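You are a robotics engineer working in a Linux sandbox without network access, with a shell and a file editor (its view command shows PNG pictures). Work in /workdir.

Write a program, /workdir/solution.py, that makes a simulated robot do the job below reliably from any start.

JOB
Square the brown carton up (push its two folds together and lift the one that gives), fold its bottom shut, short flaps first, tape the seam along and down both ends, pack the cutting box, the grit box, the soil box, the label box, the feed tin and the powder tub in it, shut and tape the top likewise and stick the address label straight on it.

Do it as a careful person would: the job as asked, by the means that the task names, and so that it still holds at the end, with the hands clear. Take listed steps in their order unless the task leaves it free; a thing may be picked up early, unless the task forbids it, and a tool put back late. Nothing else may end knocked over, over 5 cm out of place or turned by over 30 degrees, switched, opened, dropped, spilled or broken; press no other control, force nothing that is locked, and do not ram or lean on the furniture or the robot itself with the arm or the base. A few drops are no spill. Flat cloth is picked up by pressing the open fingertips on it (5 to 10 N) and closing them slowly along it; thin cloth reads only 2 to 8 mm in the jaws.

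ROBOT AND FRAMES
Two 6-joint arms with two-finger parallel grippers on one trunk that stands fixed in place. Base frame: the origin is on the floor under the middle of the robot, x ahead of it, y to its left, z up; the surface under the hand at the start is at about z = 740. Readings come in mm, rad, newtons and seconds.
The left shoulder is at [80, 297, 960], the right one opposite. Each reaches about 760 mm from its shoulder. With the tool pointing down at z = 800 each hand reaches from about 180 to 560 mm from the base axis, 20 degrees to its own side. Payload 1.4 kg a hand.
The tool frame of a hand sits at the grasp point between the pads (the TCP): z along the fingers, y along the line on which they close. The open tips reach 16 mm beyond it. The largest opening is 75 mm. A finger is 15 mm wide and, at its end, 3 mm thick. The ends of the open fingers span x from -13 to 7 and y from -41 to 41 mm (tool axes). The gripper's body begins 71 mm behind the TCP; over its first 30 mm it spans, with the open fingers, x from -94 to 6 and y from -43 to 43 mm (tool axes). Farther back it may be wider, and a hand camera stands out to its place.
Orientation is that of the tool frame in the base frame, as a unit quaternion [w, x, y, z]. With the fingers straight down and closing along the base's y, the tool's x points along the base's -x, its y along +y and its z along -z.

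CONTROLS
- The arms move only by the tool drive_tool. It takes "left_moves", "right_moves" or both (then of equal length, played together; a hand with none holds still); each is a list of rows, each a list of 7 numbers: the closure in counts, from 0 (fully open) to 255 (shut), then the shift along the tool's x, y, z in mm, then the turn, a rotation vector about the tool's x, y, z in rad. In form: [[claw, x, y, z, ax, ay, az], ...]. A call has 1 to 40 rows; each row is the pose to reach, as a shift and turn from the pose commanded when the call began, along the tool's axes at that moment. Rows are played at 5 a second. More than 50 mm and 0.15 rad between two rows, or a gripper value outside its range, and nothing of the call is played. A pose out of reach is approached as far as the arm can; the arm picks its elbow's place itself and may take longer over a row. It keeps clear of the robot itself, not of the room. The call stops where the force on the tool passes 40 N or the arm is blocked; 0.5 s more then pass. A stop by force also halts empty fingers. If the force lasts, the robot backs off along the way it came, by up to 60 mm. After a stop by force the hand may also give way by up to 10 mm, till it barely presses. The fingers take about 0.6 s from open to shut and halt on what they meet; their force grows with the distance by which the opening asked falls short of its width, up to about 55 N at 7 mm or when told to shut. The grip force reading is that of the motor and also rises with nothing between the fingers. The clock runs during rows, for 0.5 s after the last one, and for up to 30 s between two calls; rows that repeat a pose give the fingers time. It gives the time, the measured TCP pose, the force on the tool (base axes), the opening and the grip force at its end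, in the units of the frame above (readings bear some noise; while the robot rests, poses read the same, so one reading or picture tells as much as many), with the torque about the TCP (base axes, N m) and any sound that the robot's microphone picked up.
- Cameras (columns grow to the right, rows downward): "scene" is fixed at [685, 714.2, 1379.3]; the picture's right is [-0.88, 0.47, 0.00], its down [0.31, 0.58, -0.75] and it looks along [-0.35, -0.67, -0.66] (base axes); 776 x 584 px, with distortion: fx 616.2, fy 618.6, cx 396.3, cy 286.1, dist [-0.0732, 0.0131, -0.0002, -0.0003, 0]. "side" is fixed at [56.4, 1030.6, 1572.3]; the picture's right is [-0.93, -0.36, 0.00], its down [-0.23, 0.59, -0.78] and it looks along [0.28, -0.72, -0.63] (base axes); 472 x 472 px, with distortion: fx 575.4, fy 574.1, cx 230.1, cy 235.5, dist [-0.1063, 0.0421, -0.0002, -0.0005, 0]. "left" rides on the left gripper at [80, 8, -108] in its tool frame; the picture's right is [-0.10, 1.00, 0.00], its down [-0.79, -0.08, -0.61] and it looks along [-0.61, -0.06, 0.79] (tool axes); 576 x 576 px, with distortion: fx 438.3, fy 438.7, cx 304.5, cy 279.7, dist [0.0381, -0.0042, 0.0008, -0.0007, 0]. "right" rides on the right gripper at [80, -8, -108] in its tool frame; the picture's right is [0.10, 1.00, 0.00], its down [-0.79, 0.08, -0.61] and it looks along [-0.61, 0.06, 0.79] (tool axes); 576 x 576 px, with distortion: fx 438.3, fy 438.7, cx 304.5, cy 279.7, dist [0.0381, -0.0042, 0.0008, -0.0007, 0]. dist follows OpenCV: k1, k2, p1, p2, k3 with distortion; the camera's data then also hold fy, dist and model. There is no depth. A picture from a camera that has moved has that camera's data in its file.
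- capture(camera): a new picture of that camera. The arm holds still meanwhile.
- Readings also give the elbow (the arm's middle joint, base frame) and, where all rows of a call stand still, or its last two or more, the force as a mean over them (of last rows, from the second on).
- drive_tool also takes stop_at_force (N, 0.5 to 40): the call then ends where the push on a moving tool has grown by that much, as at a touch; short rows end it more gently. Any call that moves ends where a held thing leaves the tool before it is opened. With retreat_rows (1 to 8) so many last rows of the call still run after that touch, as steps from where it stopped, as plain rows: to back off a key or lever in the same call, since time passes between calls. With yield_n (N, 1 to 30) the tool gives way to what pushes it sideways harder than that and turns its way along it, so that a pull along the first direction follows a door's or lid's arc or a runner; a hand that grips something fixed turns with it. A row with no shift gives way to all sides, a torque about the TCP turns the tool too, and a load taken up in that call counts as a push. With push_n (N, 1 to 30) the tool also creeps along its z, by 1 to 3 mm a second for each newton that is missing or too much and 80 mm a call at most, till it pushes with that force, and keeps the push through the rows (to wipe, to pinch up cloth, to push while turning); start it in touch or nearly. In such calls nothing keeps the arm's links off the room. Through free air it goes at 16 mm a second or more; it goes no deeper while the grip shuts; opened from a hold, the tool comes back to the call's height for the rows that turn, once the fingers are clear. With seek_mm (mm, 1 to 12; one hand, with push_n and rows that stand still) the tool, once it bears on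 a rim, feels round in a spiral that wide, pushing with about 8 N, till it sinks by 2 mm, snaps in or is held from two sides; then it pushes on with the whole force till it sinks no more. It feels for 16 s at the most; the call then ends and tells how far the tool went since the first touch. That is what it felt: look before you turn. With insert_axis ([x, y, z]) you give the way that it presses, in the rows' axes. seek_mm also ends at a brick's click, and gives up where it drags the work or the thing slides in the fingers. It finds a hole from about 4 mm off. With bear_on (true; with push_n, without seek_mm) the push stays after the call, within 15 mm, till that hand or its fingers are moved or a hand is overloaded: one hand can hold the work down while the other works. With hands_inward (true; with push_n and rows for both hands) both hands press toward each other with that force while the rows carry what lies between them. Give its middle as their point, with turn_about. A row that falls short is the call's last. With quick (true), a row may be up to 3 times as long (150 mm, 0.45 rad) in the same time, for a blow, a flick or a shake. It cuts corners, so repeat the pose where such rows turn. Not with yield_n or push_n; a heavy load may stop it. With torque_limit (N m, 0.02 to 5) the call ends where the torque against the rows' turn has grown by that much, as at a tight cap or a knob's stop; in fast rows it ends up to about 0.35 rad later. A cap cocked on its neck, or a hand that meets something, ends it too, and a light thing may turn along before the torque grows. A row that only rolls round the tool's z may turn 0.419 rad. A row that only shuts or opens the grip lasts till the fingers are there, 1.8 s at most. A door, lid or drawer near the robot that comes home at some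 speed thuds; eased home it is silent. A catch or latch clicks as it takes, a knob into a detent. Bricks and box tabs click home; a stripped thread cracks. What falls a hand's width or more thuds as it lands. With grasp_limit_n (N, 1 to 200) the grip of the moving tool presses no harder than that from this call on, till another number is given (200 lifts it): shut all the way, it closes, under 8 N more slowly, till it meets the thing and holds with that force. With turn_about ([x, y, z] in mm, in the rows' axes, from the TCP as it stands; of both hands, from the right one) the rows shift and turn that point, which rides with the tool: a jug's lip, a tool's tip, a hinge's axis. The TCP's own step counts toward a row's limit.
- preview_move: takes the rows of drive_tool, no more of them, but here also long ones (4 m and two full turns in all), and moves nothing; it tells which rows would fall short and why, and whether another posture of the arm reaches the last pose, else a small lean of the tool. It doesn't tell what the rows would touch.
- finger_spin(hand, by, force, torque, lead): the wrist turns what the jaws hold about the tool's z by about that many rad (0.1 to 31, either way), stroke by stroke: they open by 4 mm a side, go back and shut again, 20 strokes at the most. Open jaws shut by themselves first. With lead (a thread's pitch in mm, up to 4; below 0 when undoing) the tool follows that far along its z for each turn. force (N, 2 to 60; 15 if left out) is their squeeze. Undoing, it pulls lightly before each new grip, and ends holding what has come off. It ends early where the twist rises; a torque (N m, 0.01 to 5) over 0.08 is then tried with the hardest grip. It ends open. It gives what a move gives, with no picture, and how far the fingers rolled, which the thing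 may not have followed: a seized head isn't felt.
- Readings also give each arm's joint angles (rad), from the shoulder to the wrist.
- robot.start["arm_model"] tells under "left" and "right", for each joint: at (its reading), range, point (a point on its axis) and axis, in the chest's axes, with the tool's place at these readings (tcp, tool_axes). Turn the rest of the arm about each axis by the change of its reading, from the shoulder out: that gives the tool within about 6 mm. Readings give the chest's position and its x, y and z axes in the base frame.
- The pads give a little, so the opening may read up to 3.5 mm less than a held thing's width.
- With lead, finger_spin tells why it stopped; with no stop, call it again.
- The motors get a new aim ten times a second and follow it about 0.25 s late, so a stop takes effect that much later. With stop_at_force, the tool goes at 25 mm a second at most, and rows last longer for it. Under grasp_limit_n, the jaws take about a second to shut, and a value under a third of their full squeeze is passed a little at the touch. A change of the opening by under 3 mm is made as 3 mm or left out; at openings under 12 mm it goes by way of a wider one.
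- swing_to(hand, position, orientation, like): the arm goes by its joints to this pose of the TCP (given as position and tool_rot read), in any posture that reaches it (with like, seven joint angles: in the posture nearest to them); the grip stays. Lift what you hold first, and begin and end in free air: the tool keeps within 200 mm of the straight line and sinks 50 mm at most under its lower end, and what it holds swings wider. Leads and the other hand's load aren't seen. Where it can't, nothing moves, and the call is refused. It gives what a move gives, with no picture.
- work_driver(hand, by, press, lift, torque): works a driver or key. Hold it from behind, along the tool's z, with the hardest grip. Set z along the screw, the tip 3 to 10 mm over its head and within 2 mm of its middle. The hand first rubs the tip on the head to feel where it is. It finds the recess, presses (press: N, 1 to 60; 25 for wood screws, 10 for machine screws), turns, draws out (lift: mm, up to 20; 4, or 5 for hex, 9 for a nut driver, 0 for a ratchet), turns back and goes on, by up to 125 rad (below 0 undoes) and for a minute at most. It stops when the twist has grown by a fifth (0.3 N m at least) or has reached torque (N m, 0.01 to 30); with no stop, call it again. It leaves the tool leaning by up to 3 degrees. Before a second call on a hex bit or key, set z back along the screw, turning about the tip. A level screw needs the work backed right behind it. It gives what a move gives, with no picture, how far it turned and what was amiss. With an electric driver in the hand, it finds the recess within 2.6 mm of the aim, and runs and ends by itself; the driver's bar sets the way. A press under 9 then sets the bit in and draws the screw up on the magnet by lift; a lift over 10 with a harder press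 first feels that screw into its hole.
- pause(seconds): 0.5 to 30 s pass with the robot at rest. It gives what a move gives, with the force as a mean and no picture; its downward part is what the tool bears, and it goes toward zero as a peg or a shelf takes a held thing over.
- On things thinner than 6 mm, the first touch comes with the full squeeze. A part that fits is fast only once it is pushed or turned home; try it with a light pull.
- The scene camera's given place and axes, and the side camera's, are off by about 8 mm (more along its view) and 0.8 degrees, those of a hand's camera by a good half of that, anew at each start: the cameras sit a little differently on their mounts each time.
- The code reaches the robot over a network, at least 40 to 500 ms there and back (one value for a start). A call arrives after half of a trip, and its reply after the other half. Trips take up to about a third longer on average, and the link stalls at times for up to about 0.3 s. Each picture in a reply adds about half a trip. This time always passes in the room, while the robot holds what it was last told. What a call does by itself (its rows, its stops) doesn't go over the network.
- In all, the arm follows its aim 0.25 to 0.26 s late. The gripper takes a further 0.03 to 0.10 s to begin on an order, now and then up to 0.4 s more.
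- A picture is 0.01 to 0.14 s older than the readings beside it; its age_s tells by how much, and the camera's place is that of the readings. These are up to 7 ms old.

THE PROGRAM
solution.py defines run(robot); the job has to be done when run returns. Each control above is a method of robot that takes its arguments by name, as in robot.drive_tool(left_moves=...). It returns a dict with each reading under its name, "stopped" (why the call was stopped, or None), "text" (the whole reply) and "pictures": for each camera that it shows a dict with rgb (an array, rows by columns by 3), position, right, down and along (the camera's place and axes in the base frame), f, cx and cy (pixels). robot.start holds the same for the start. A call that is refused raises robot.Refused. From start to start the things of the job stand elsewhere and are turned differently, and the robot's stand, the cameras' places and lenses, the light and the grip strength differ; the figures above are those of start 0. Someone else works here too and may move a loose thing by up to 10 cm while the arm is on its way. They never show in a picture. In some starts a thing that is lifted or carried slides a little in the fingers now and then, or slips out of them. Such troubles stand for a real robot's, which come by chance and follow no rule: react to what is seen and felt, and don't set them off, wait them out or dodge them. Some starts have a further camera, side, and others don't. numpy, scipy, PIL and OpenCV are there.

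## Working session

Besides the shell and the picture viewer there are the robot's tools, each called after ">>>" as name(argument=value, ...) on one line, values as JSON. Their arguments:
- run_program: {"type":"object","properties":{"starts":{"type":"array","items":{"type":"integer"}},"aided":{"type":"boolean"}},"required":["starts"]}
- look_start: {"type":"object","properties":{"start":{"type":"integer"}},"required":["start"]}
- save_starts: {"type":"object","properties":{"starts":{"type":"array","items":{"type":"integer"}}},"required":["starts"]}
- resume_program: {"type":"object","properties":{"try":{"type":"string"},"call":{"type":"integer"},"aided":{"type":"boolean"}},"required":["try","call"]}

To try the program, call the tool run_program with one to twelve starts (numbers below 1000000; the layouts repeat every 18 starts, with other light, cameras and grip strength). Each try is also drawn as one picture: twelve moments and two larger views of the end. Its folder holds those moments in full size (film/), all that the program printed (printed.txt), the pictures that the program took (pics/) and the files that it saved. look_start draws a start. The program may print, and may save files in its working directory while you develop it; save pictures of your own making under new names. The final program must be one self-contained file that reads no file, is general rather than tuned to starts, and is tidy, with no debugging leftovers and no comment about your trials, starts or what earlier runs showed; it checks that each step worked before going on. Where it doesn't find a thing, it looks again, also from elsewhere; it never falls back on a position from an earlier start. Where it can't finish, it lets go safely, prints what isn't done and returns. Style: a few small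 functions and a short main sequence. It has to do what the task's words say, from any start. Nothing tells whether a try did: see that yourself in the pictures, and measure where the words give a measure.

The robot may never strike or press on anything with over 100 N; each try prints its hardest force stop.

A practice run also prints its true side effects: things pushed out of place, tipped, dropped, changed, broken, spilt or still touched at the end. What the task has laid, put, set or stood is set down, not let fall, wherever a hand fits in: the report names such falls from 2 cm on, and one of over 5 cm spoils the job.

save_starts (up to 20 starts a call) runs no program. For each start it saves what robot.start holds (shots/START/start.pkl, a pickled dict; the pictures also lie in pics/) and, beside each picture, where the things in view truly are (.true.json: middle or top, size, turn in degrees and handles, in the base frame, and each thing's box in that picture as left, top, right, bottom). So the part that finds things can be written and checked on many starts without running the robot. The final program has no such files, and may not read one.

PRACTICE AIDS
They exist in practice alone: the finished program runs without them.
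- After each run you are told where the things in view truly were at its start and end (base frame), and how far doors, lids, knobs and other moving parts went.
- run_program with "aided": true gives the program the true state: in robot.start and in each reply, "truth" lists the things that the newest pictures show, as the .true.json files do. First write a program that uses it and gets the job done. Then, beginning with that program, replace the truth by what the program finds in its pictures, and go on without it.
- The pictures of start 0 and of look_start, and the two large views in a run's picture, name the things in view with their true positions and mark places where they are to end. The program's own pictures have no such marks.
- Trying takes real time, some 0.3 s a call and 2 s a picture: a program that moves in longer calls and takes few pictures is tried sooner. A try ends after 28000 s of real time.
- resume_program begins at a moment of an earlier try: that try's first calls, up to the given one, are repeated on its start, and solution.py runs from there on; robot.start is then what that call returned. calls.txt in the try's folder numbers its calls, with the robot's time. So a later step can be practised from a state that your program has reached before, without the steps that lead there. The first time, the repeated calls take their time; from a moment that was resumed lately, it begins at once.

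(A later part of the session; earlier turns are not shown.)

```bash
cd /workdir; ls; wc -l src/*; cat src/a_geo.py src/b_arm.py
```

```text
dev
pics
runs
shots
solution.py
src
start0
tab.py
   223 src/a_geo.py
   292 src/b_arm.py
    37 src/c_model.py
   210 src/d_calib.py
   254 src/e_see.py
   238 src/f_square.py
   134 src/g_turn.py
   121 src/h_shut.py
   194 src/i_tape.py
   213 src/j_pack.py
   129 src/k_label.py
    40 src/l_job.py
  2085 total
"""Makes up a flat carton, packs it, tapes it and labels it. Lengths are mm, forces N, frames 4x4 matrices."""
import functools
import heapq
import itertools
import re
from types import SimpleNamespace as Record

import cv2
import numpy as np
from scipy import ndimage, sparse, spatial
from scipy.spatial.transform import Rotation

A = np.array
X, Y, Z = EYE = np.eye(3)
TABLE = 740.


class Failed(Exception):
    """A step that did not work and cannot be made good."""


class Slipped(Failed):
    """What a hand carried has left it."""


# ---------------------------------------------------------------- geometry

def norm(v):
    return np.linalg.norm(v, axis=-1)


def unit(v):
    return np.asarray(v, float) / (norm(v)[..., None] + 1e-12)


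def sin(degrees):
    return np.sin(np.radians(degrees))


def cos(degrees):
    return np.cos(np.radians(degrees))


def skew(v):
    return np.cross(EYE, np.asarray(v, float)[..., None, :])


def rot(vector):
    angle, K = norm(vector)[..., None, None], skew(unit(vector))
    return EYE + np.sin(angle) * K + (1 - np.cos(angle)) * K @ K


def rotvec(R):
    return Rotation.from_matrix(R.reshape(-1, 3, 3)).as_rotvec().reshape(R.shape[:-1])


def turn(axis, degrees):
    return rot(np.radians(degrees)[..., None] * axis)


def angle(a, b):
    """Degrees between two directions."""
    return np.degrees(np.arccos(np.clip((unit(a) * unit(b)).sum(-1), -1, 1)))


def apart(R, S):
    """Degrees between two orientations."""
    return np.degrees(np.arccos(np.clip(((R * S).sum((-1, -2)) - 1) / 2, -1, 1)))


def heading(v):
    return np.degrees(np.arctan2(v[..., 1], v[..., 0]))


def axes(z, x):
    """The orientation with this z axis whose x axis is nearest to x."""
    y = unit(np.cross(z, x))
    return np.stack(np.broadcast_arrays(np.cross(y, unit(z)), y, unit(z)), -1)


def pose(p=(0, 0, 0), R=EYE):
    T = np.zeros(np.broadcast_shapes(np.shape(p)[:-1], R.shape[:-2]) + (4, 4))
    T[..., :3, :3], T[..., :3, 3], T[..., 3, 3] = R, p, 1
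    return T


def pos(T):
    return T[..., :3, 3]


def ori(T):
    return T[..., :3, :3]


inv = np.linalg.inv


def times(R, v):
    return (R @ np.asarray(v, float)[..., None])[..., 0]


def apply(T, points):
    return times(ori(T), points) + pos(T)


def moved(T, shift):
    return pose(pos(T) + shift, ori(T))


def placed(point, R, offset):
    """The pose with orientation R whose own point `offset` lies at `point`."""
    return pose(point - times(R, offset), R)


def between(T, U, part, offset=(0, 0, 0)):
    """Poses on the way from T to U on which their point `offset` goes straight."""
    part = np.asarray(part, float)[..., None]
    R = ori(T) @ rot(part * rotvec(ori(T).swapaxes(-1, -2) @ ori(U)))
    return placed((1 - part) * apply(T, offset) + part * apply(U, offset), R, offset)


def box(T, size):
    return Record(T=T, half=A(size, float) / 2)


def rim(half):
    """Points round a box at half its height, in its own frame."""
    counts = np.ceil(half[:2] / 12).astype(int) + 1
    return A([(x * half[0], y * half[1], 0) for x in np.linspace(-1, 1, counts[0]) for y in np.linspace(-1, 1, counts[1]) if 1 in (abs(x), abs(y))])


# ---------------------------------------------------------------- the arms' build

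HANDS = ('left', 'right')
SIDE = {'left': 1, 'right': -1}
DOWN = axes(-Z, -X)
FORWARD = axes(X, -Z)
TIP, BEYOND = A([-1., 0, 16]), A([0, 0, 60.])
FINGER = ((14.5, -8, 3), (0, -17, 6), (-20, -30, 9), (-35, -48, 15), (-52, -75, 24))    # z, least x, thickness
JOINTS = ((Z, (60, 0, 960)), (Y, (20, 0, 0)), (Y, (0, 0, 264)), (Y, (245, 0, 60)), (Z, (74, 0, 0)), (X, (0, 0, 0)))
LOW = A([-2.5, -1.536, .3, -1.536, -1.536, -2.059])
HIGH = A([2.5, 2.059, 3.054, 1.536, 1.536, 2.059])
STIFFNESS = A([80, 80, 80, 10, 10, 10.])                  # of the motors, N m / rad
FLEX = np.radians([.05, .05, .03, .35, 1.4, .6])          # behind the motors, rad / N m
GIVE = FLEX / 2                                           # the same under a load on the tool
FRICTION = np.radians([.27, .57, .55, .45, .48, .39])     # how far a joint trails its command
MASSES = ((1, (0, 0, 132), 1.4), (2, (122, 0, 55), 1.), (3, (40, 0, 20), .45), (4, (0, 0, 0), .4), (5, (70, 0, 0), .7))


def links(hand, q):
    """The frames of the six links and of the tool."""
    T, frames = pose(300 * SIDE[hand] * Y), []
    for (axis, offset), a in zip(JOINTS, np.moveaxis(q - [0, 0, np.pi / 2, 0, 0, 0], -1, 0)):
        T = T @ pose(offset, rot(a[..., None] * axis))
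        frames.append(T)
    return frames + [T @ pose((166.3, 0, -44), FORWARD)]


def joints(hand, T):
    """The joint angles for a tool pose, and their least margin to a limit (below 0: out of reach)."""
    x, y, z = np.moveaxis(apply(T, (-44, 0, -166.3)) - (60, 300 * SIDE[hand], 960), -1, 0)
    swivel = np.arctan2(y, x)
    R = rot(-swivel[..., None] * Z) @ ori(T) @ FORWARD.T
    pitch = np.arctan2(-R[..., 2, 0], R[..., 0, 0])
    out, up, fore = np.hypot(x, y) - 20 - 74 * np.cos(pitch), z + 74 * np.sin(pitch), np.hypot(245, 60)
    bend = np.arccos(np.clip((out ** 2 + up ** 2 - 264 ** 2 - fore ** 2) / (2 * 264 * fore), -1, 1))
    shoulder = np.arctan2(out, up) - np.arctan2(fore * np.sin(bend), 264 + fore * np.cos(bend))
    elbow = bend + np.arctan2(60, 245)
    q = np.stack([swivel, shoulder, elbow, (pitch - shoulder - elbow + 1.5 * np.pi) % (2 * np.pi) - np.pi,
                  np.arcsin(np.clip(R[..., 1, 0], -1, 1)), np.arctan2(-R[..., 1, 2], R[..., 1, 1])], -1)
    return q, np.minimum(np.minimum(q - LOW, HIGH - q).min(-1), (264 + fore - np.hypot(out, up)) / 100)


def torques(frames, point, force):
    """The joint torques (N m) of a force that acts at a point."""
    return np.stack([(times(ori(T), axis) * np.cross(point - pos(T), force)).sum(-1) / 1000
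                     for T, (axis, _) in zip(frames, JOINTS)], -1)


def sag(frames):
    """How far the joints bend under the arm's own weight."""
    return FLEX * sum(torques(frames, apply(frames[k], centre), -9.81 * mass * Z) * (np.arange(6) <= k)
                      for k, centre, mass in MASSES)


def hull(hand, width):
    """Balls that outline an arm, as rows of link, x, y, z and radius."""
    balls = [(1, 0, 0, z, 42) for z in (130, 200, 264)] + [(2, x, 0, 60, 38) for x in (60, 120, 180, 245)]
    balls += [(3, 40, 0, 45, 35), (3, 74, 0, 58, 38), (4, 0, 0, 0, 34), (4, 45, 0, 0, 34),
              (6, 80, 8 * SIDE[hand], -108, 21), (6, 52, 0, -115, 9), (6, 36, 0, -117, 9), (6, 20, 0, -120, 9)]
    balls += [(6, x, y, -80, 10) for x in (-84, -58, -30, -4) for y in (-33, 0, 33)]
    balls += [(6, x, side * (width / 2 + 22), -66, 9) for x in (-85, -58, -30, -3) for side in (-1, 1)]
    for z, back, thick in FINGER:
        balls += [(6, x, side * (width + thick) / 2, z, thick / 2) for side in (-1, 1)
                  for x in np.linspace(back + thick / 2, 6 - thick / 2, 2 if z > -10 else 3)]
    return A(balls, float)


def ball_centres(hand, q, balls):
    frames = np.stack(links(hand, q), -3)
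    return apply(frames[..., balls[:, 0].astype(int), :, :], balls[:, 1:4])


def clearance(points, boxes, table=True):
    """Each point's distance from the table top and the nearest box (below 0: inside)."""
    flat = points.reshape(-1, 3).astype(np.float32)
    least = flat[:, 2] - np.float32(TABLE if table else 0)
    for b in boxes:
        d = np.abs(ori(b.T).T.astype(np.float32) @ (flat - pos(b.T).astype(np.float32)).T) - b.half[:, None].astype(np.float32)
        least = np.minimum(least, np.sqrt((np.maximum(d, 0) ** 2).sum(0)) + np.minimum(d.max(0), 0))
    return least.reshape(points.shape[:-1])


def spread_orientations():
    k = np.arange(260)
    z = times(turn(Z, 137.508 * k), np.stack([np.sqrt(1 - (k / 130 - .996) ** 2), 0 * k, k / 130 - .996], -1))
    z = z[(z[:, 2] < .2) & (z[:, 0] > -.45)]
    return (axes(z, X + Z + .01 * Y)[:, None] @ turn(Z, np.arange(0, 360, 18))).reshape(-1, 3, 3)


ORIENTATIONS = spread_orientations()
BODY = [box(pose(middle), size) for middle, size in (((0, 0, 890), (300, 860, 60)), ((0, 0, 800), (336, 500, 100)), ((0, 0, 1250), (120, 100, 700)),
                                                     ((60, 300, 950), (90, 90, 70)), ((60, -300, 950), (90, 90, 70)))]

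# ---------------------------------------------------------------- moving the arms

class Arm:
    """One arm: where it truly is, where it is meant to be, and the command that puts it there."""

    def __init__(self, hand, error):
        self.hand, self.side = hand, SIDE[hand]
        self.error = error              # joint zeros, place of the foot, seat of the camera
        self.width, self.force = 75., np.zeros(3)
        self.point = TIP                # where the force acts, in the tool's frame
        self.load, self.least = [], 0   # balls round what is held, and the least opening that holds it
        self.hold = None                # the hand's pose in the frame of what it holds
        self.sighted = None             # the frame of what it holds, in the tool's frame, as its camera saw it
        self.weight, self.centre = 0., TIP
        self.sense, self.trim = np.zeros(6), np.zeros(6)

    def take(self, reply):
        w, x, y, z = reply[self.hand + '_tool_rot']
        self.read = pose(reply[self.hand + '_position'], Rotation.from_quat([x, y, z, w]).as_matrix())
        self.opening, self.felt = reply[self.hand + '_width'], A(reply[self.hand + '_ft_force'])

    @property
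    def bent(self):
        q = joints(self.hand, self.read)[0]
        frames = links(self.hand, q)
        return q + sag(frames) - GIVE * self.torque(frames, self.force, self.point)

    def torque(self, frames, force, point):
        return torques(frames, apply(frames[-1], point), force) + torques(frames, apply(frames[-1], self.centre), self.weight * Z)

    @property
    def T(self):
        return moved(links(self.hand, self.bent + self.error[:6])[-1], self.error[6:9])

    def angles(self, T, force=np.zeros(3), point=None):
        """The readings that belong to a true pose, the lead that makes a force there, and the margin to the limits."""
        T = moved(T, -self.error[6:9])
        q, margin = joints(self.hand, T)
        frames = links(self.hand, q)
        torque = self.torque(frames, force, self.point if point is None else point)
        q = q - self.error[:6] - sag(frames) + GIVE * torque
        lead = torque / STIFFNESS
        return q, lead, np.minimum(np.minimum(q + lead - LOW, HIGH - q - lead).min(-1), np.maximum(margin, 0) * 3 + margin)

    @property
    def ahead(self):
        """How far the point on which the force acts lies from its aim."""
        return apply(self.T, self.point) - apply(self.aim, self.point)

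    def balls(self, width=None):
        return np.vstack([hull(self.hand, self.width if width is None else width)] + [(6, *b) for b in self.load])

    def forget(self):
        """After a stop the robot takes the measured pose for its command."""
        self.raw, self.aim = self.read, self.T
        self.force, self.sense, self.trim = np.zeros(3), np.zeros(6), np.zeros(6)

    def commands(self, path, forces):
        """Joint commands along a path that make up for the joints' errors, friction and softness."""
        q, lead, _ = self.angles(path, forces)
        last, rows = self.angles(self.aim, self.force)[0], []
        for now, push in zip(q, lead):
            step, last = now - last, now
            self.trim = self.trim * np.exp(-np.abs(step) / np.where(step * self.trim < 0, .003, .1))
            self.sense = np.clip(self.sense + step / .003, -1, 1)
            rows.append(now + push + FRICTION * self.sense + self.trim)
        return np.clip(rows, LOW + .01, HIGH - .01)


class Rig:
    """The robot, moved by true poses and by the forces that the hands are to exert."""

    def __init__(self, robot):
        self.robot, self.error, self.heard = robot, np.zeros(42), set()
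        self.errors = {name: self.error[slot] for name, slot in SLOTS.items()}
        self.fixed = [name for name in robot.start['pictures'] if name not in HANDS]
        self.arms = [Arm(hand, self.errors[hand]) for hand in HANDS]
        self.left, self.right = self.arms
        self.take(robot.start)
        for arm in self.arms:
            self.zero(arm)

    def take(self, reply):
        self.clock = reply.get('clock', getattr(self, 'clock', 0))
        for arm in self.arms:
            if arm.hand + '_position' in reply:
                arm.take(reply)

    def call(self, name, **arguments):
        reply = getattr(self.robot, name)(**arguments)
        self.take(reply)
        self.heard.update(*(re.findall(r'\w+', line) for line in re.findall('heard: (.*)', reply['text'])))
        return reply

    def other(self, arm):
        return self.right if arm is self.left else self.left

    def shoot(self, name):
        return Shot(self, name, self.call('capture', camera=name)['pictures'][name])

    def wait(self, seconds):
        self.call('pause', seconds=float(np.clip(seconds, .5, 30)))

    def zero(self, arm):
        """Makes the robot's command known by setting it to the pose that is read."""
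        T = arm.read
        x, y, z, w = Rotation.from_matrix(ori(T)).as_quat()
        try:
            self.call('swing_to', hand=arm.hand, position=pos(T).tolist(), orientation=[w, x, y, z])
            arm.unsure = False
        except self.robot.Refused:
            arm.unsure = True
        arm.forget()
        arm.raw = T

    def send(self, commands, widths=None, **options):
        """Plays joint commands {arm: rows}, with more rows where the steps are long. Tells why it stopped, if it did."""
        poses = {arm: np.concatenate([[arm.raw], links(arm.hand, q)[-1]]) for arm, q in commands.items()}
        steps = np.max([np.maximum(norm(np.diff(pos(T), axis=0)) / 46, apart(ori(T[1:]), ori(T[:-1])) / 8)
                        for T in poses.values()], axis=0)
        index, part = A([(i, (k + 1) / n) for i, n in enumerate(np.floor(steps).astype(int) + 1) for k in range(n)]).T
        for first in range(0, len(index), 40):
            i, moves, ends = index[first:first + 40].astype(int), {}, {}
            for arm, T in poses.items():
                rows = between(T[i], T[i + 1], part[first:first + 40])
                ends[arm], rows = rows[-1], inv(arm.raw) @ rows
                width = widths[arm][i] if widths else np.full(len(i), arm.width)
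                moves[arm.hand + '_moves'] = np.c_[np.clip(255 * (1 - width / 75), 0, 255), pos(rows), rotvec(ori(rows))].tolist()
            reply = self.call('drive_tool', **moves, **options)
            for arm in poses:
                arm.raw = ends[arm]
                if arm.load and (arm.opening < arm.least or 'left the tool' in reply['text']):
                    self.after_stop({**reply, 'text': ''}, commands, widths, i) if reply['stopped'] else self.zero(arm)
                    arm.load, arm.weight = [], 0
                    raise Slipped(f'something slipped out of the {arm.hand} hand')
            if reply['stopped']:
                return self.after_stop(reply, commands, widths, i)
            if 'out of reach' in reply['text']:
                for arm in poses:
                    self.zero(arm)
                return 'out of reach'

    def after_stop(self, reply, commands, widths, index):
        """A stop slackens both arms: renews the push of one that stood still, and goes on if nothing was amiss."""
        for arm in self.arms:
            arm.raw, arm.unsure = arm.read, True
        row = re.search(r'stopped in row (\d+)', reply['text'])
        rest = slice(index[int(row[1]) - 1 if row else -1], None)
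        still = {arm: arm.commands(A([arm.aim] * 2), arm.force) for arm in self.arms if arm not in commands and arm.force.any()}
        harmless = 'left the tool' in reply['text']
        if still:
            self.send(still)
        if harmless:
            return self.send({arm: q[rest] for arm, q in commands.items()}, widths and {arm: w[rest] for arm, w in widths.items()})
        for arm in commands:
            self.zero(arm)
        return reply['stopped']

    def move(self, paths, forces=None, speed=150, rest=0, widths=None, **options):
        """Moves arms together along {arm: poses}; the {arm: forces} that they exert and their widths change from pose to pose."""
        keys, states = {}, {}
        for arm, path in zip(paths, np.broadcast_arrays(*[np.reshape(path, (-1, 4, 4)) for path in paths.values()])):
            keys[arm] = np.concatenate([[arm.aim], path])
            states[arm] = np.tile(np.r_[arm.force, arm.width], (len(keys[arm]), 1))
            states[arm][1:, :3], states[arm][1:, 3] = (forces or {}).get(arm, arm.force), (widths or {}).get(arm, arm.width)
        spans = np.max([np.max([norm(np.diff(apply(T, arm.point), axis=0)) / speed,
                                apart(ori(T[1:]), ori(T[:-1])) / min(38, 12 + speed / 5),
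                                norm(np.diff(states[arm], axis=0) / (12, 12, 12, 25))], axis=0) for arm, T in keys.items()], axis=0)
        clock = np.r_[0, np.cumsum(spans + 1e-6)]
        count = int(np.ceil(clock[-1] * 5))
        u = np.interp(np.arange(1, count + rest + 1) / count * clock[-1], clock, np.arange(len(clock)))
        i = np.minimum(u.astype(int), len(spans) - 1)
        commands, openings = {}, {}
        for arm, T in keys.items():
            state = states[arm][i] + (u - i)[:, None] * (states[arm][i + 1] - states[arm][i])
            commands[arm], openings[arm] = arm.commands(between(T[i], T[i + 1], u - i, arm.point), state[:, :3]), state[:, 3]
            arm.aim, arm.force, arm.width = T[-1], state[-1, :3], state[-1, 3]
        return self.send(commands, openings, **options)

    def grip(self, arm, width, **options):
        arm.width = width
        return self.move({arm: arm.aim}, rest=3, **options)

    def settle(self, *arms, within=1., tries=4):
        """Corrects what is left of the position error of hands that touch nothing."""
        for _ in range(tries):
            commands = {}
            for arm in arms:
                if max(norm(arm.ahead), 2 * apart(ori(arm.T), ori(arm.aim))) > within:
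                    now = joints(arm.hand, arm.read)[0]
                    want, lead, _ = arm.angles(arm.aim, arm.force)
                    short, lag = want - now, joints(arm.hand, arm.raw)[0] - now - lead
                    way = np.sign(short)
                    lag = np.where(np.abs(short) > .0008, way * np.maximum(way * lag, .75 * FRICTION), lag - short)
                    arm.sense = np.clip(lag / FRICTION, -1, 1)
                    arm.trim = np.clip(lag - FRICTION * arm.sense, -.04, .04)
                    commands[arm] = arm.commands(A([arm.aim] * 2), arm.force)
            if not commands or self.send(commands):
                return

    def room(self, arm, q, balls, boxes, partner=None):
        """The free distance round each ball of an arm: to the boxes, and to the other arm at a pose (False: leave it out)."""
        centres = ball_centres(arm.hand, q, balls)
        room = clearance(centres, BODY + boxes)
        local = apply(inv(links(arm.hand, q)[1])[..., None, :, :], centres)
        own = norm(local - np.clip(local[..., 2:], 0, 264) * Z) - 45
        room = np.where(balls[:, 0] > 3, np.minimum(room, own), room)
        if partner is not False:
            other = self.other(arm)
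            theirs = other.balls()
            theirs = theirs[theirs[:, 4] > 4]
            points = ball_centres(other.hand, joints(other.hand, other.aim if partner is None else partner)[0], theirs)
            bulk = theirs[:, 4] + 8 + 10 * (theirs[:, 0] < 4)
            gaps = [(spatial.distance.cdist(part, points) - bulk).min(-1) for part in np.array_split(centres.reshape(-1, 3), room.size // 4000 + 1)]
            room = np.minimum(room, np.concatenate(gaps).reshape(room.shape) - 10 * (balls[:, 0] < 4))
        return room - balls[:, 4]

    def strain(self, arm, poses, boxes, force=np.zeros(3), width=None, partner=None, point=None):
        """A cost for each pose: near 0 with room to spare, over 20 at a joint's limit or in a collision."""
        point = arm.point if point is None else point
        q, _, margin = arm.angles(poses, force, point)
        cost = (np.maximum(0, .22 - margin) / .09) ** 2 + 50 * (margin < .02)
        balls = arm.balls(width)
        reach = np.where(balls[:, 0] < 6, 200, np.hypot(balls[:, 1] - point[0], balls[:, 3] - point[2]))
        balls, need, fit = balls[reach > 22], np.minimum(20, reach[reach > 22] / 5), margin > 0
        if fit.any():
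            room = (self.room(arm, q[fit] + arm.error[:6], balls, boxes, partner) / need).min(-1)
            cost[fit] += 8 * np.maximum(0, 1 - room) ** 2 + 12 * (room < 0)
        return cost

    def travel(self, arm, goal, boxes, speed=200, rest=0):
        """Takes an arm round the boxes and the other arm to a pose."""
        if arm.unsure:
            self.zero(arm)
        ends = A([arm.aim, goal])
        lifts = [moved(ends, lift * Z - back * ends[:, :3, 2]) for lift, back in ((0, 60), (70, 0), (140, 0), (130, 80), (240, 0))]
        spots = [pose((x, y * arm.side, z), turn(Y, -50) @ DOWN) for x in (330, 450) for y in (150, 380) for z in (1000, 1150)]
        nodes, margin = joints(arm.hand, np.concatenate([ends, *lifts, spots]))
        nodes = np.vstack([np.clip(nodes[:2], LOW, HIGH), nodes[2:][margin[2:] > .05]])
        balls = arm.balls()
        need = np.minimum(22, self.room(arm, nodes[:2], balls, boxes) - 1)
        origin = ball_centres(arm.hand, nodes[:2], balls)

        def leg(i, j):
            size = np.abs(nodes[i] - nodes[j]).max()
            return np.linspace(nodes[i], nodes[j], int(size / .04) + 2)

        def cost(i, j):
            q = leg(i, j)
            gone = norm(ball_centres(arm.hand, q, balls)[:, None] - origin)
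            lack = np.minimum(22, (need + gone / 6).min(1)) - self.room(arm, q, balls, boxes)
            return ((np.maximum(0, lack.max(-1)) / 7) ** 3).sum()

        queue, done = [(0, True, (0,))], set()
        while True:
            total, checked, route = heapq.heappop(queue)
            if route[-1] in done:
                continue
            if not checked:
                heapq.heappush(queue, (total + cost(*route[-2:]), True, route))
            elif route[-1] == 1:
                break
            else:
                done.add(route[-1])
                for j in set(range(len(nodes))) - done:
                    heapq.heappush(queue, (total + .1 + norm((nodes[j] - nodes[route[-1]]) * [1, 1, 1, .6, .6, .3]), False, route + (j,)))
        path = links(arm.hand, np.vstack([leg(i, j)[1:] for i, j in zip(route, route[1:])]))[-1]
        path[-1] = goal
        stopped = self.move({arm: path}, speed=speed, rest=rest)
        if not stopped and (arm.unsure or norm(arm.ahead) > 14 or apart(ori(arm.T), ori(goal)) > 4):
            note('astray', arm.hand, arm.ahead, apart(ori(arm.T), ori(goal)))  # DEV
            self.zero(arm)
            stopped = self.move({arm: goal})
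        return stopped


def smoothest(orientations, costs, stiffness=1.):
    """Picks one orientation for each stage so that their costs and the turns between them are least."""
    keep = [np.argsort(c)[:500] for c in costs]
    options = [np.broadcast_to(orientations, (len(costs),) + orientations.shape[-3:][-3:])[i][k] for i, k in enumerate(keep)]
    total, back = costs[0][keep[0]], []
    for before, now, c, k in zip(options, options[1:], costs[1:], keep[1:]):
        turns = 3 - now.reshape(-1, 9) @ before.reshape(-1, 9).T
        ways = total + 15 * stiffness * turns
        back.append(ways.argmin(1))
        total = ways.min(1) + c[k]
    picks = [total.argmin()]
    for b in back[::-1]:
        picks.insert(0, b[picks[0]])
    return A([o[i] for o, i in zip(options, picks)]), max(c[k[i]] for c, k, i in zip(costs, keep, picks))
```

```bash
cd /workdir; cat src/c_model.py src/i_tape.py src/l_job.py
```

```text
# ---------------------------------------------------------------- the carton's build

LENGTH, WIDTH, HEIGHT, FLAP, CARD = 240., 170., 101., 86., 3.5


class Carton:
    """x runs along the long walls, z along the tube. The flaps are counted +x, +y, -x, -y, first at the +z end."""

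    def __init__(self, T, corner=90., flaps=(0,) * 8):
        self.T, self.corner, self.flaps = T, corner, A(flaps, float)

    def but(self, **changes):
        return Carton(**{**vars(self), **changes})

    def folded(self, angles):
        flaps = self.flaps.copy()
        flaps[list(angles)] = list(angles.values())
        return self.but(flaps=flaps)

    def wall(self, k):
        """A wall's frame: at its middle, x outward, z along the tube."""
        across = times(turn(Z, self.corner), X)
        middle, out = (WIDTH / 2 * across, Y) if k % 2 else (LENGTH / 2 * X, np.cross(across, Z))
        sign = 1 if k % 4 < 2 else -1
        return self.T @ pose(sign * (middle + CARD / 2 * out), axes(Z, sign * out))

    def flap(self, k):
        """A flap's frame: at the middle of its crease, x outward, z toward its free edge."""
        end = pose(R=turn(X, 180. * (k > 3))) @ pose((0, 0, HEIGHT / 2 - (0 if k % 2 else 4)))
        return self.wall(k) @ end @ pose(R=turn(Y, -(self.flaps[..., k])))

    def panels(self):
        spans = (WIDTH, LENGTH) * 4
        walls = [box(self.wall(k), (CARD, spans[k], HEIGHT - (0 if k % 2 else 8))) for k in range(4)]
        return walls + [box(self.flap(k) @ pose(FLAP / 2 * Z), (CARD, spans[k] - 6, FLAP)) for k in range(8)]



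# ---------------------------------------------------------------- the tape gun
# Its frame lies in its middle: x from the handle toward the roller, y toward the roll and the blade, z along the roller.

ROLLER, ROLLER_AT, HANDLE = 12., A([141.5, -50.5, 0]), 23.
GUN_WEIGHT, GUN_BALANCE = 4.7, A([26.5, -2.5, 0])
GUN_BALLS = A([(141.5, -50.5, z, 13) for z in (-17, 17)] + [(39.5 + 28 * cos(a), 7.5 + 28 * sin(a), 0, 33) for a in range(0, 360, 60)]
              + [(106.5, -38.5, 0, 28)] + [(x, -17.5, 0, 18) for x in (-88, -114, -140)])
TAPING_GRIP = pose((-45.5, -17.5, -2), turn(Y, -10) @ axes(-Z, X))
SHIFTING_GRIPS = pose((-63.5, -17.5, -2), turn(Y, np.arange(0, -50, -8)) @ DOWN)


def sight_gun(rig, T, spread):
    """The gun's frame as the hand's camera sees its roll, given how far it may have slid and turned in the jaws from T."""
    arm, shot = rig.right, rig.shoot('right')

    def slid(n):
        return pose(n[..., :3], turn(Y, n[..., 3])) @ T
    numbers, quality = fit([shot], lambda n: roll_outlines(arm.T @ slid(n), 24), np.zeros(4), spread, (1, 1, 1.5, 2.5), (5, 3, 2, 1.3, 1))
    note('gun', numbers, 100 * quality)  # DEV
    if quality < .2:
        raise Failed('the tape gun does not sit in the hand as it should')
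    return slid(numbers)


def take_gun(rig, scene, grip):
    arm = rig.right
    if not any(grasp(rig, scene, arm, GUN, grip, HANDLE, 200) for _ in range(4)):
        raise Failed('the tape gun cannot be taken')
    if grip is TAPING_GRIP:
        arm.sighted = sight_gun(rig, inv(arm.hold), (5, 5, 5, 0))
    arm.load = list(np.c_[apply(inv(grip), GUN_BALLS[:, :3]), GUN_BALLS[:, 3]])
    arm.weight, arm.centre = GUN_WEIGHT, apply(inv(grip), GUN_BALANCE)
    scene.home = scene.things[GUN].T if scene.home is None else scene.home
    rig.move({arm: moved(arm.aim, 25 * Z)}, speed=60)


def check_gun(rig):
    """Allows for a gun that has slid in the jaws since it was last sighted."""
    arm, before = rig.right, rig.right.sighted
    arm.sighted = sight_gun(rig, before, (10, 0, 0, 20))
    arm.hold = arm.hold @ before @ inv(arm.sighted)
    arm.point = apply(inv(arm.hold), ROLLER_AT)


def leave_gun(rig, scene, place):
    arm, at = rig.right, place @ rig.right.hold
    arm.point = np.zeros(3)
    rig.travel(arm, moved(at, 25 * Z), scene.boxes(GUN), speed=130)
    rig.move({arm: moved(at, 3 * Z)}, speed=60)
    arm.weight, arm.load = 0, []
    rig.move({arm: moved(at, -Z)}, speed=30, rest=2)
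    rig.grip(arm, 60)
    rig.move({arm: moved(at, -60 * at[:3, 2])})
    scene.things[GUN].T = place


def handy_place(rig, scene, zone):
    """A place outside the zone where the gun lies so that the hand can take it for taping."""
    gun, room = scene.things[GUN], scene.room(GUN)
    places = flat_pose(A(list(itertools.product(range(300, 561, 20), range(-580, -379, 20), range(10, 81, 5))), float), gun.T[2, 3])
    free = (clearance(apply(places[:, None], GUN_BALLS[:, :3]), room + zone, table=False) - GUN_BALLS[:, 3]).min(1)
    cost = (np.maximum(0, 20 - free) / 6) ** 2 + norm(pos(places) - pos(gun.T)) / 60 + apart(ori(places), ori(gun.T)) / 50
    cost += (np.maximum(0, 45 - scene.on_table(apply(places, pos(TAPING_GRIP)))) / 8) ** 2
    for grip in (TAPING_GRIP, SHIFTING_GRIPS[2]):
        cost += rig.strain(rig.right, places @ grip, room, width=60, partner=False, point=np.zeros(3))
    note('cost', 'handy', cost.min())  # DEV
    return places[cost.argmin()]


def shift_gun(rig, scene, place):
    for _ in range(3):
        poses = moved(A([scene.things[GUN].T, place])[:, None] @ SHIFTING_GRIPS, A([0, 55])[:, None, None, None] * Z)
        costs = reach_costs(rig, rig.right, poses, scene.boxes(GUN), 60).max((0, 1)) + np.arange(len(SHIFTING_GRIPS)) / 3
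        note('cost', 'gun', costs.min(), costs.argmin())  # DEV
        take_gun(rig, scene, SHIFTING_GRIPS[costs.argmin()])
        leave_gun(rig, scene, place)
        now = see_thing(rig, scene, GUN).T
        if norm(pos(now) - pos(place)) < 20 and apart(ori(now), ori(place)) < 10:
            return
    raise Failed('the tape gun does not come to its place')


END, TOP, PRESS = LENGTH / 2 + CARD + ROLLER, HEIGHT / 2 + CARD / 2, 6.


def roller_path(rig, carton, *plan):
    """Hand poses for rows of the roller's place along the seam, its height over the top and the gun's slope."""
    way, (run, rise, slope) = seam_of(carton), A(plan, float).T[..., None]
    places = pos(carton.T) + run * way + (TOP + ROLLER + rise) * Z
    return pose(places, axes(np.cross(Z, way), -cos(slope) * way - sin(slope) * Z)) @ pose(-ROLLER_AT) @ rig.right.hold


def roll(rig, carton, *plan, along=0, down=0):
    """Takes the roller along a plan with a push along the seam or down, which the left hand braces."""
    left, right, way = *rig.arms, seam_of(carton)
    brace = left.force[2] * (Z + along / 30 * way)
    for T in roller_path(rig, carton, *plan):
        rig.move({right: T, left: left.aim}, {right: along * way - down * Z, left: brace}, speed=45)


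def start_tape(rig, carton, room):
    """Presses the tape's end on the right wall and draws it up to the edge; gives the carton where the wall was felt."""
    right = rig.right
    rig.travel(right, roller_path(rig, carton, (-END - 20, -57, 84))[0], room + carton.panels(), rest=1)
    check_gun(rig)
    for push in (PRESS, PRESS + 2, PRESS + 4):
        roll(rig, carton, (-END - 20, -57, 84))
        rig.settle(right, within=2, tries=2)
        rig.heard.clear()
        roll(rig, carton, (-END - 2, -57, 84))
        roll(rig, carton, (-END, -57, 84), (-END, -24, 84), along=push)
        gap = right.ahead @ seam_of(carton)
        note('wall', gap)  # DEV
        carton = carton.but(T=moved(carton.T, .7 * gap * seam_of(carton)))
        roll(rig, carton, (-END - 4, -24, 82), (-END - 3, 5, 80))
        if 'rip' in rig.heard:
            return carton
        note('no rip')  # DEV
    raise Failed('the tape does not catch')


def hand_over(rig, carton, room, slope):
    """Moves the left hand from the seam to the far flap, out of the gun's way."""
    left, way, boxes = rig.left, seam_of(carton), room + carton.panels()
    passing = roller_path(rig, carton, (30, 0, slope + 10), (80, 0, slope), (END, 4, slope), (END + 12, -57, slope))
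    stages = [(pos(carton.T) + TOP * Z + 45 * way + 52 * np.cross(way, Z), -15 * Z, boxes, pointing(-Z, 35))] * 5
    aside = fingertip_path(rig, left, stages, 1000, [rig.right.aim, *passing])[0]
    rig.move({left: [left.aim, moved(left.aim, 20 * Z)]}, {left: 0 * Z})
    left.width = 0
    rig.travel(left, moved(aside, 20 * Z), boxes)
    rig.move({left: [aside, aside]}, {left: [0 * Z, -16 * Z]}, speed=60)


def tape_seam(rig, carton, room):
    """Rolls tape up the right end, along the seam and down the left end and cuts it, while the left hand holds the carton."""
    left, right = rig.arms

    def easiest_of(*rows, partner):
        costs = rig.strain(right, roller_path(rig, carton, *rows), room, -PRESS * Z, partner=partner) + np.arange(len(rows)) / 2
        note('cost', 'roll', costs.min(), rows[costs.argmin()])  # DEV
        return rows[costs.argmin()]
    carton = start_tape(rig, carton, room)
    slope = easiest_of(*[(END, -57, s) for s in (36, 42, 48)], partner=False)[2]
    roll(rig, carton, (-END + 28, 4, 78))
    roll(rig, carton, (-END + 28, 0, 78), easiest_of((-40, 0, 65), (-40, 0, 72), (-45, 0, 78), (-60, 0, 78), (-75, 0, 78), partner=left.aim), down=PRESS)
    hand_over(rig, carton, room, slope)
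    roll(rig, carton, (30, 0, slope + 10), (80, 0, slope), (END - 26, 0, slope), down=PRESS)
    roll(rig, carton, (END - 26, 4, slope), (END + 6, 5, slope), (END + 6, -26, slope))
    roll(rig, carton, (END, -26, slope), (END, -64, slope), along=-PRESS)
    note('wall', right.ahead @ seam_of(carton), right.ahead[2], ' '.join(rig.heard))  # DEV
    for out in (12, 25, 40, 60, 85):
        roll(rig, carton, (END + out, -64, slope + out / 3))
        if 'snap' in rig.heard:
            break
    note('cut', out)  # DEV
    rig.move({left: [left.aim, moved(left.aim, 30 * Z + 60 * np.cross(seam_of(carton), Z))]}, {left: 0 * Z})
    roll(rig, carton, (END + out + 8, -40, 60), (END + out + 8, 60, 65))


def taped(shots, carton):
    """Whether tape is seen on both sides of the seam, all along it and down both ends."""
    way = seam_of(carton)
    spots = [(run * way + TOP * Z, Z) for run in range(-105, 106, 42)] + [(side * (END - ROLLER) * way + (TOP - 25) * Z, side * way) for side in (-1, 1)]
    best = np.zeros((len(spots), 2))
    for i, (spot, out) in enumerate(spots):
        points = pos(carton.T) + spot + np.outer((-8, 8), np.cross(way, Z))
        for shot in shots:
            if angle(pos(shot.T) - points[0], out) < 75:
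                best[i] = np.maximum(best[i], ndimage.map_coordinates(colour_map(shot, 'tape'), shot.project(points).T[::-1], order=1))
    note('tape', best, carton, shots)  # DEV
    return best.min() > .4


def fold_in(rig, scene):
    """Folds the short flaps of the upper end."""
    bring(rig, scene, 30)
    see_carton(rig, scene, [fold_short_flaps(rig, scene.carton, scene.room(), 122 if scene.packed else 150)], flaps=20)


def seal(rig, scene):
    """Folds the long flaps of the upper end and tapes them."""
    bridged = bool(scene.packed) and scene.carton.flaps[upper_flaps(scene.carton)[1]].max() < 20
    carton = see_carton(rig, scene, [fold_long_flaps(rig, scene.carton, scene.room(), bridged)], [rig.right], shift=40)
    scene.carton = sprung = carton.folded(dict.fromkeys(upper_flaps(carton)[1], 48))
    take_gun(rig, scene, TAPING_GRIP)
    tape_seam(rig, carton, scene.room(GUN))
    park(rig, rig.left, scene.boxes(GUN))
    leave_gun(rig, scene, scene.things[GUN].T)
    carton = see_carton(rig, scene, [carton, sprung])
    right_end = pos(carton.T) - LENGTH / 2 * seam_of(carton)
    shots = scene.shots + [look(rig, rig.right, right_end, 300, scene.boxes(), 120)]
    seek(rig, scene, 'tape', pos(carton.T), lambda shots: taped(shots, carton), shots)


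# ---------------------------------------------------------------- the job

STEPS = (make_room, square_up, stand_on_end, fold_in, seal, lay_over, turn_upright, pack, fold_in, seal, put_gun_back, label_carton)


def clear_hands(rig, scene):
    """Takes both hands off the work, lays the gun down if it is held, and parks the arms."""
    for arm in rig.arms:
        if arm.force.any():
            rig.move({arm: [arm.aim, moved(arm.aim, 30 * Z - 30 * arm.aim[:3, 2])]}, {arm: 0 * Z}, speed=80)
    if rig.right.weight == GUN_WEIGHT:
        leave_gun(rig, scene, scene.things[GUN].T)
    for arm in rig.arms:
        park(rig, arm, scene.boxes())


def persist(rig, scene, step):
    """Does a step; if it fails, clears the hands and begins it again."""
    for tries_left in (2, 1, 0):
        try:
            return step(rig, scene)
        except (Failed, rig.robot.Refused) as trouble:
            print('Trouble:', trouble)
            clear_hands(rig, scene)
            if not tries_left:
                raise


def run(robot):
    rig, todo = Rig(robot), list(STEPS)
    try:
        scene = find_things(rig)
        while todo:
            persist(rig, scene, todo[0])
            todo.pop(0)
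        clear_hands(rig, scene)
    except (Failed, robot.Refused) as trouble:
        print(f'Given up because {trouble}. Not done:', ', '.join(step.__name__.replace('_', ' ') for step in todo))
```

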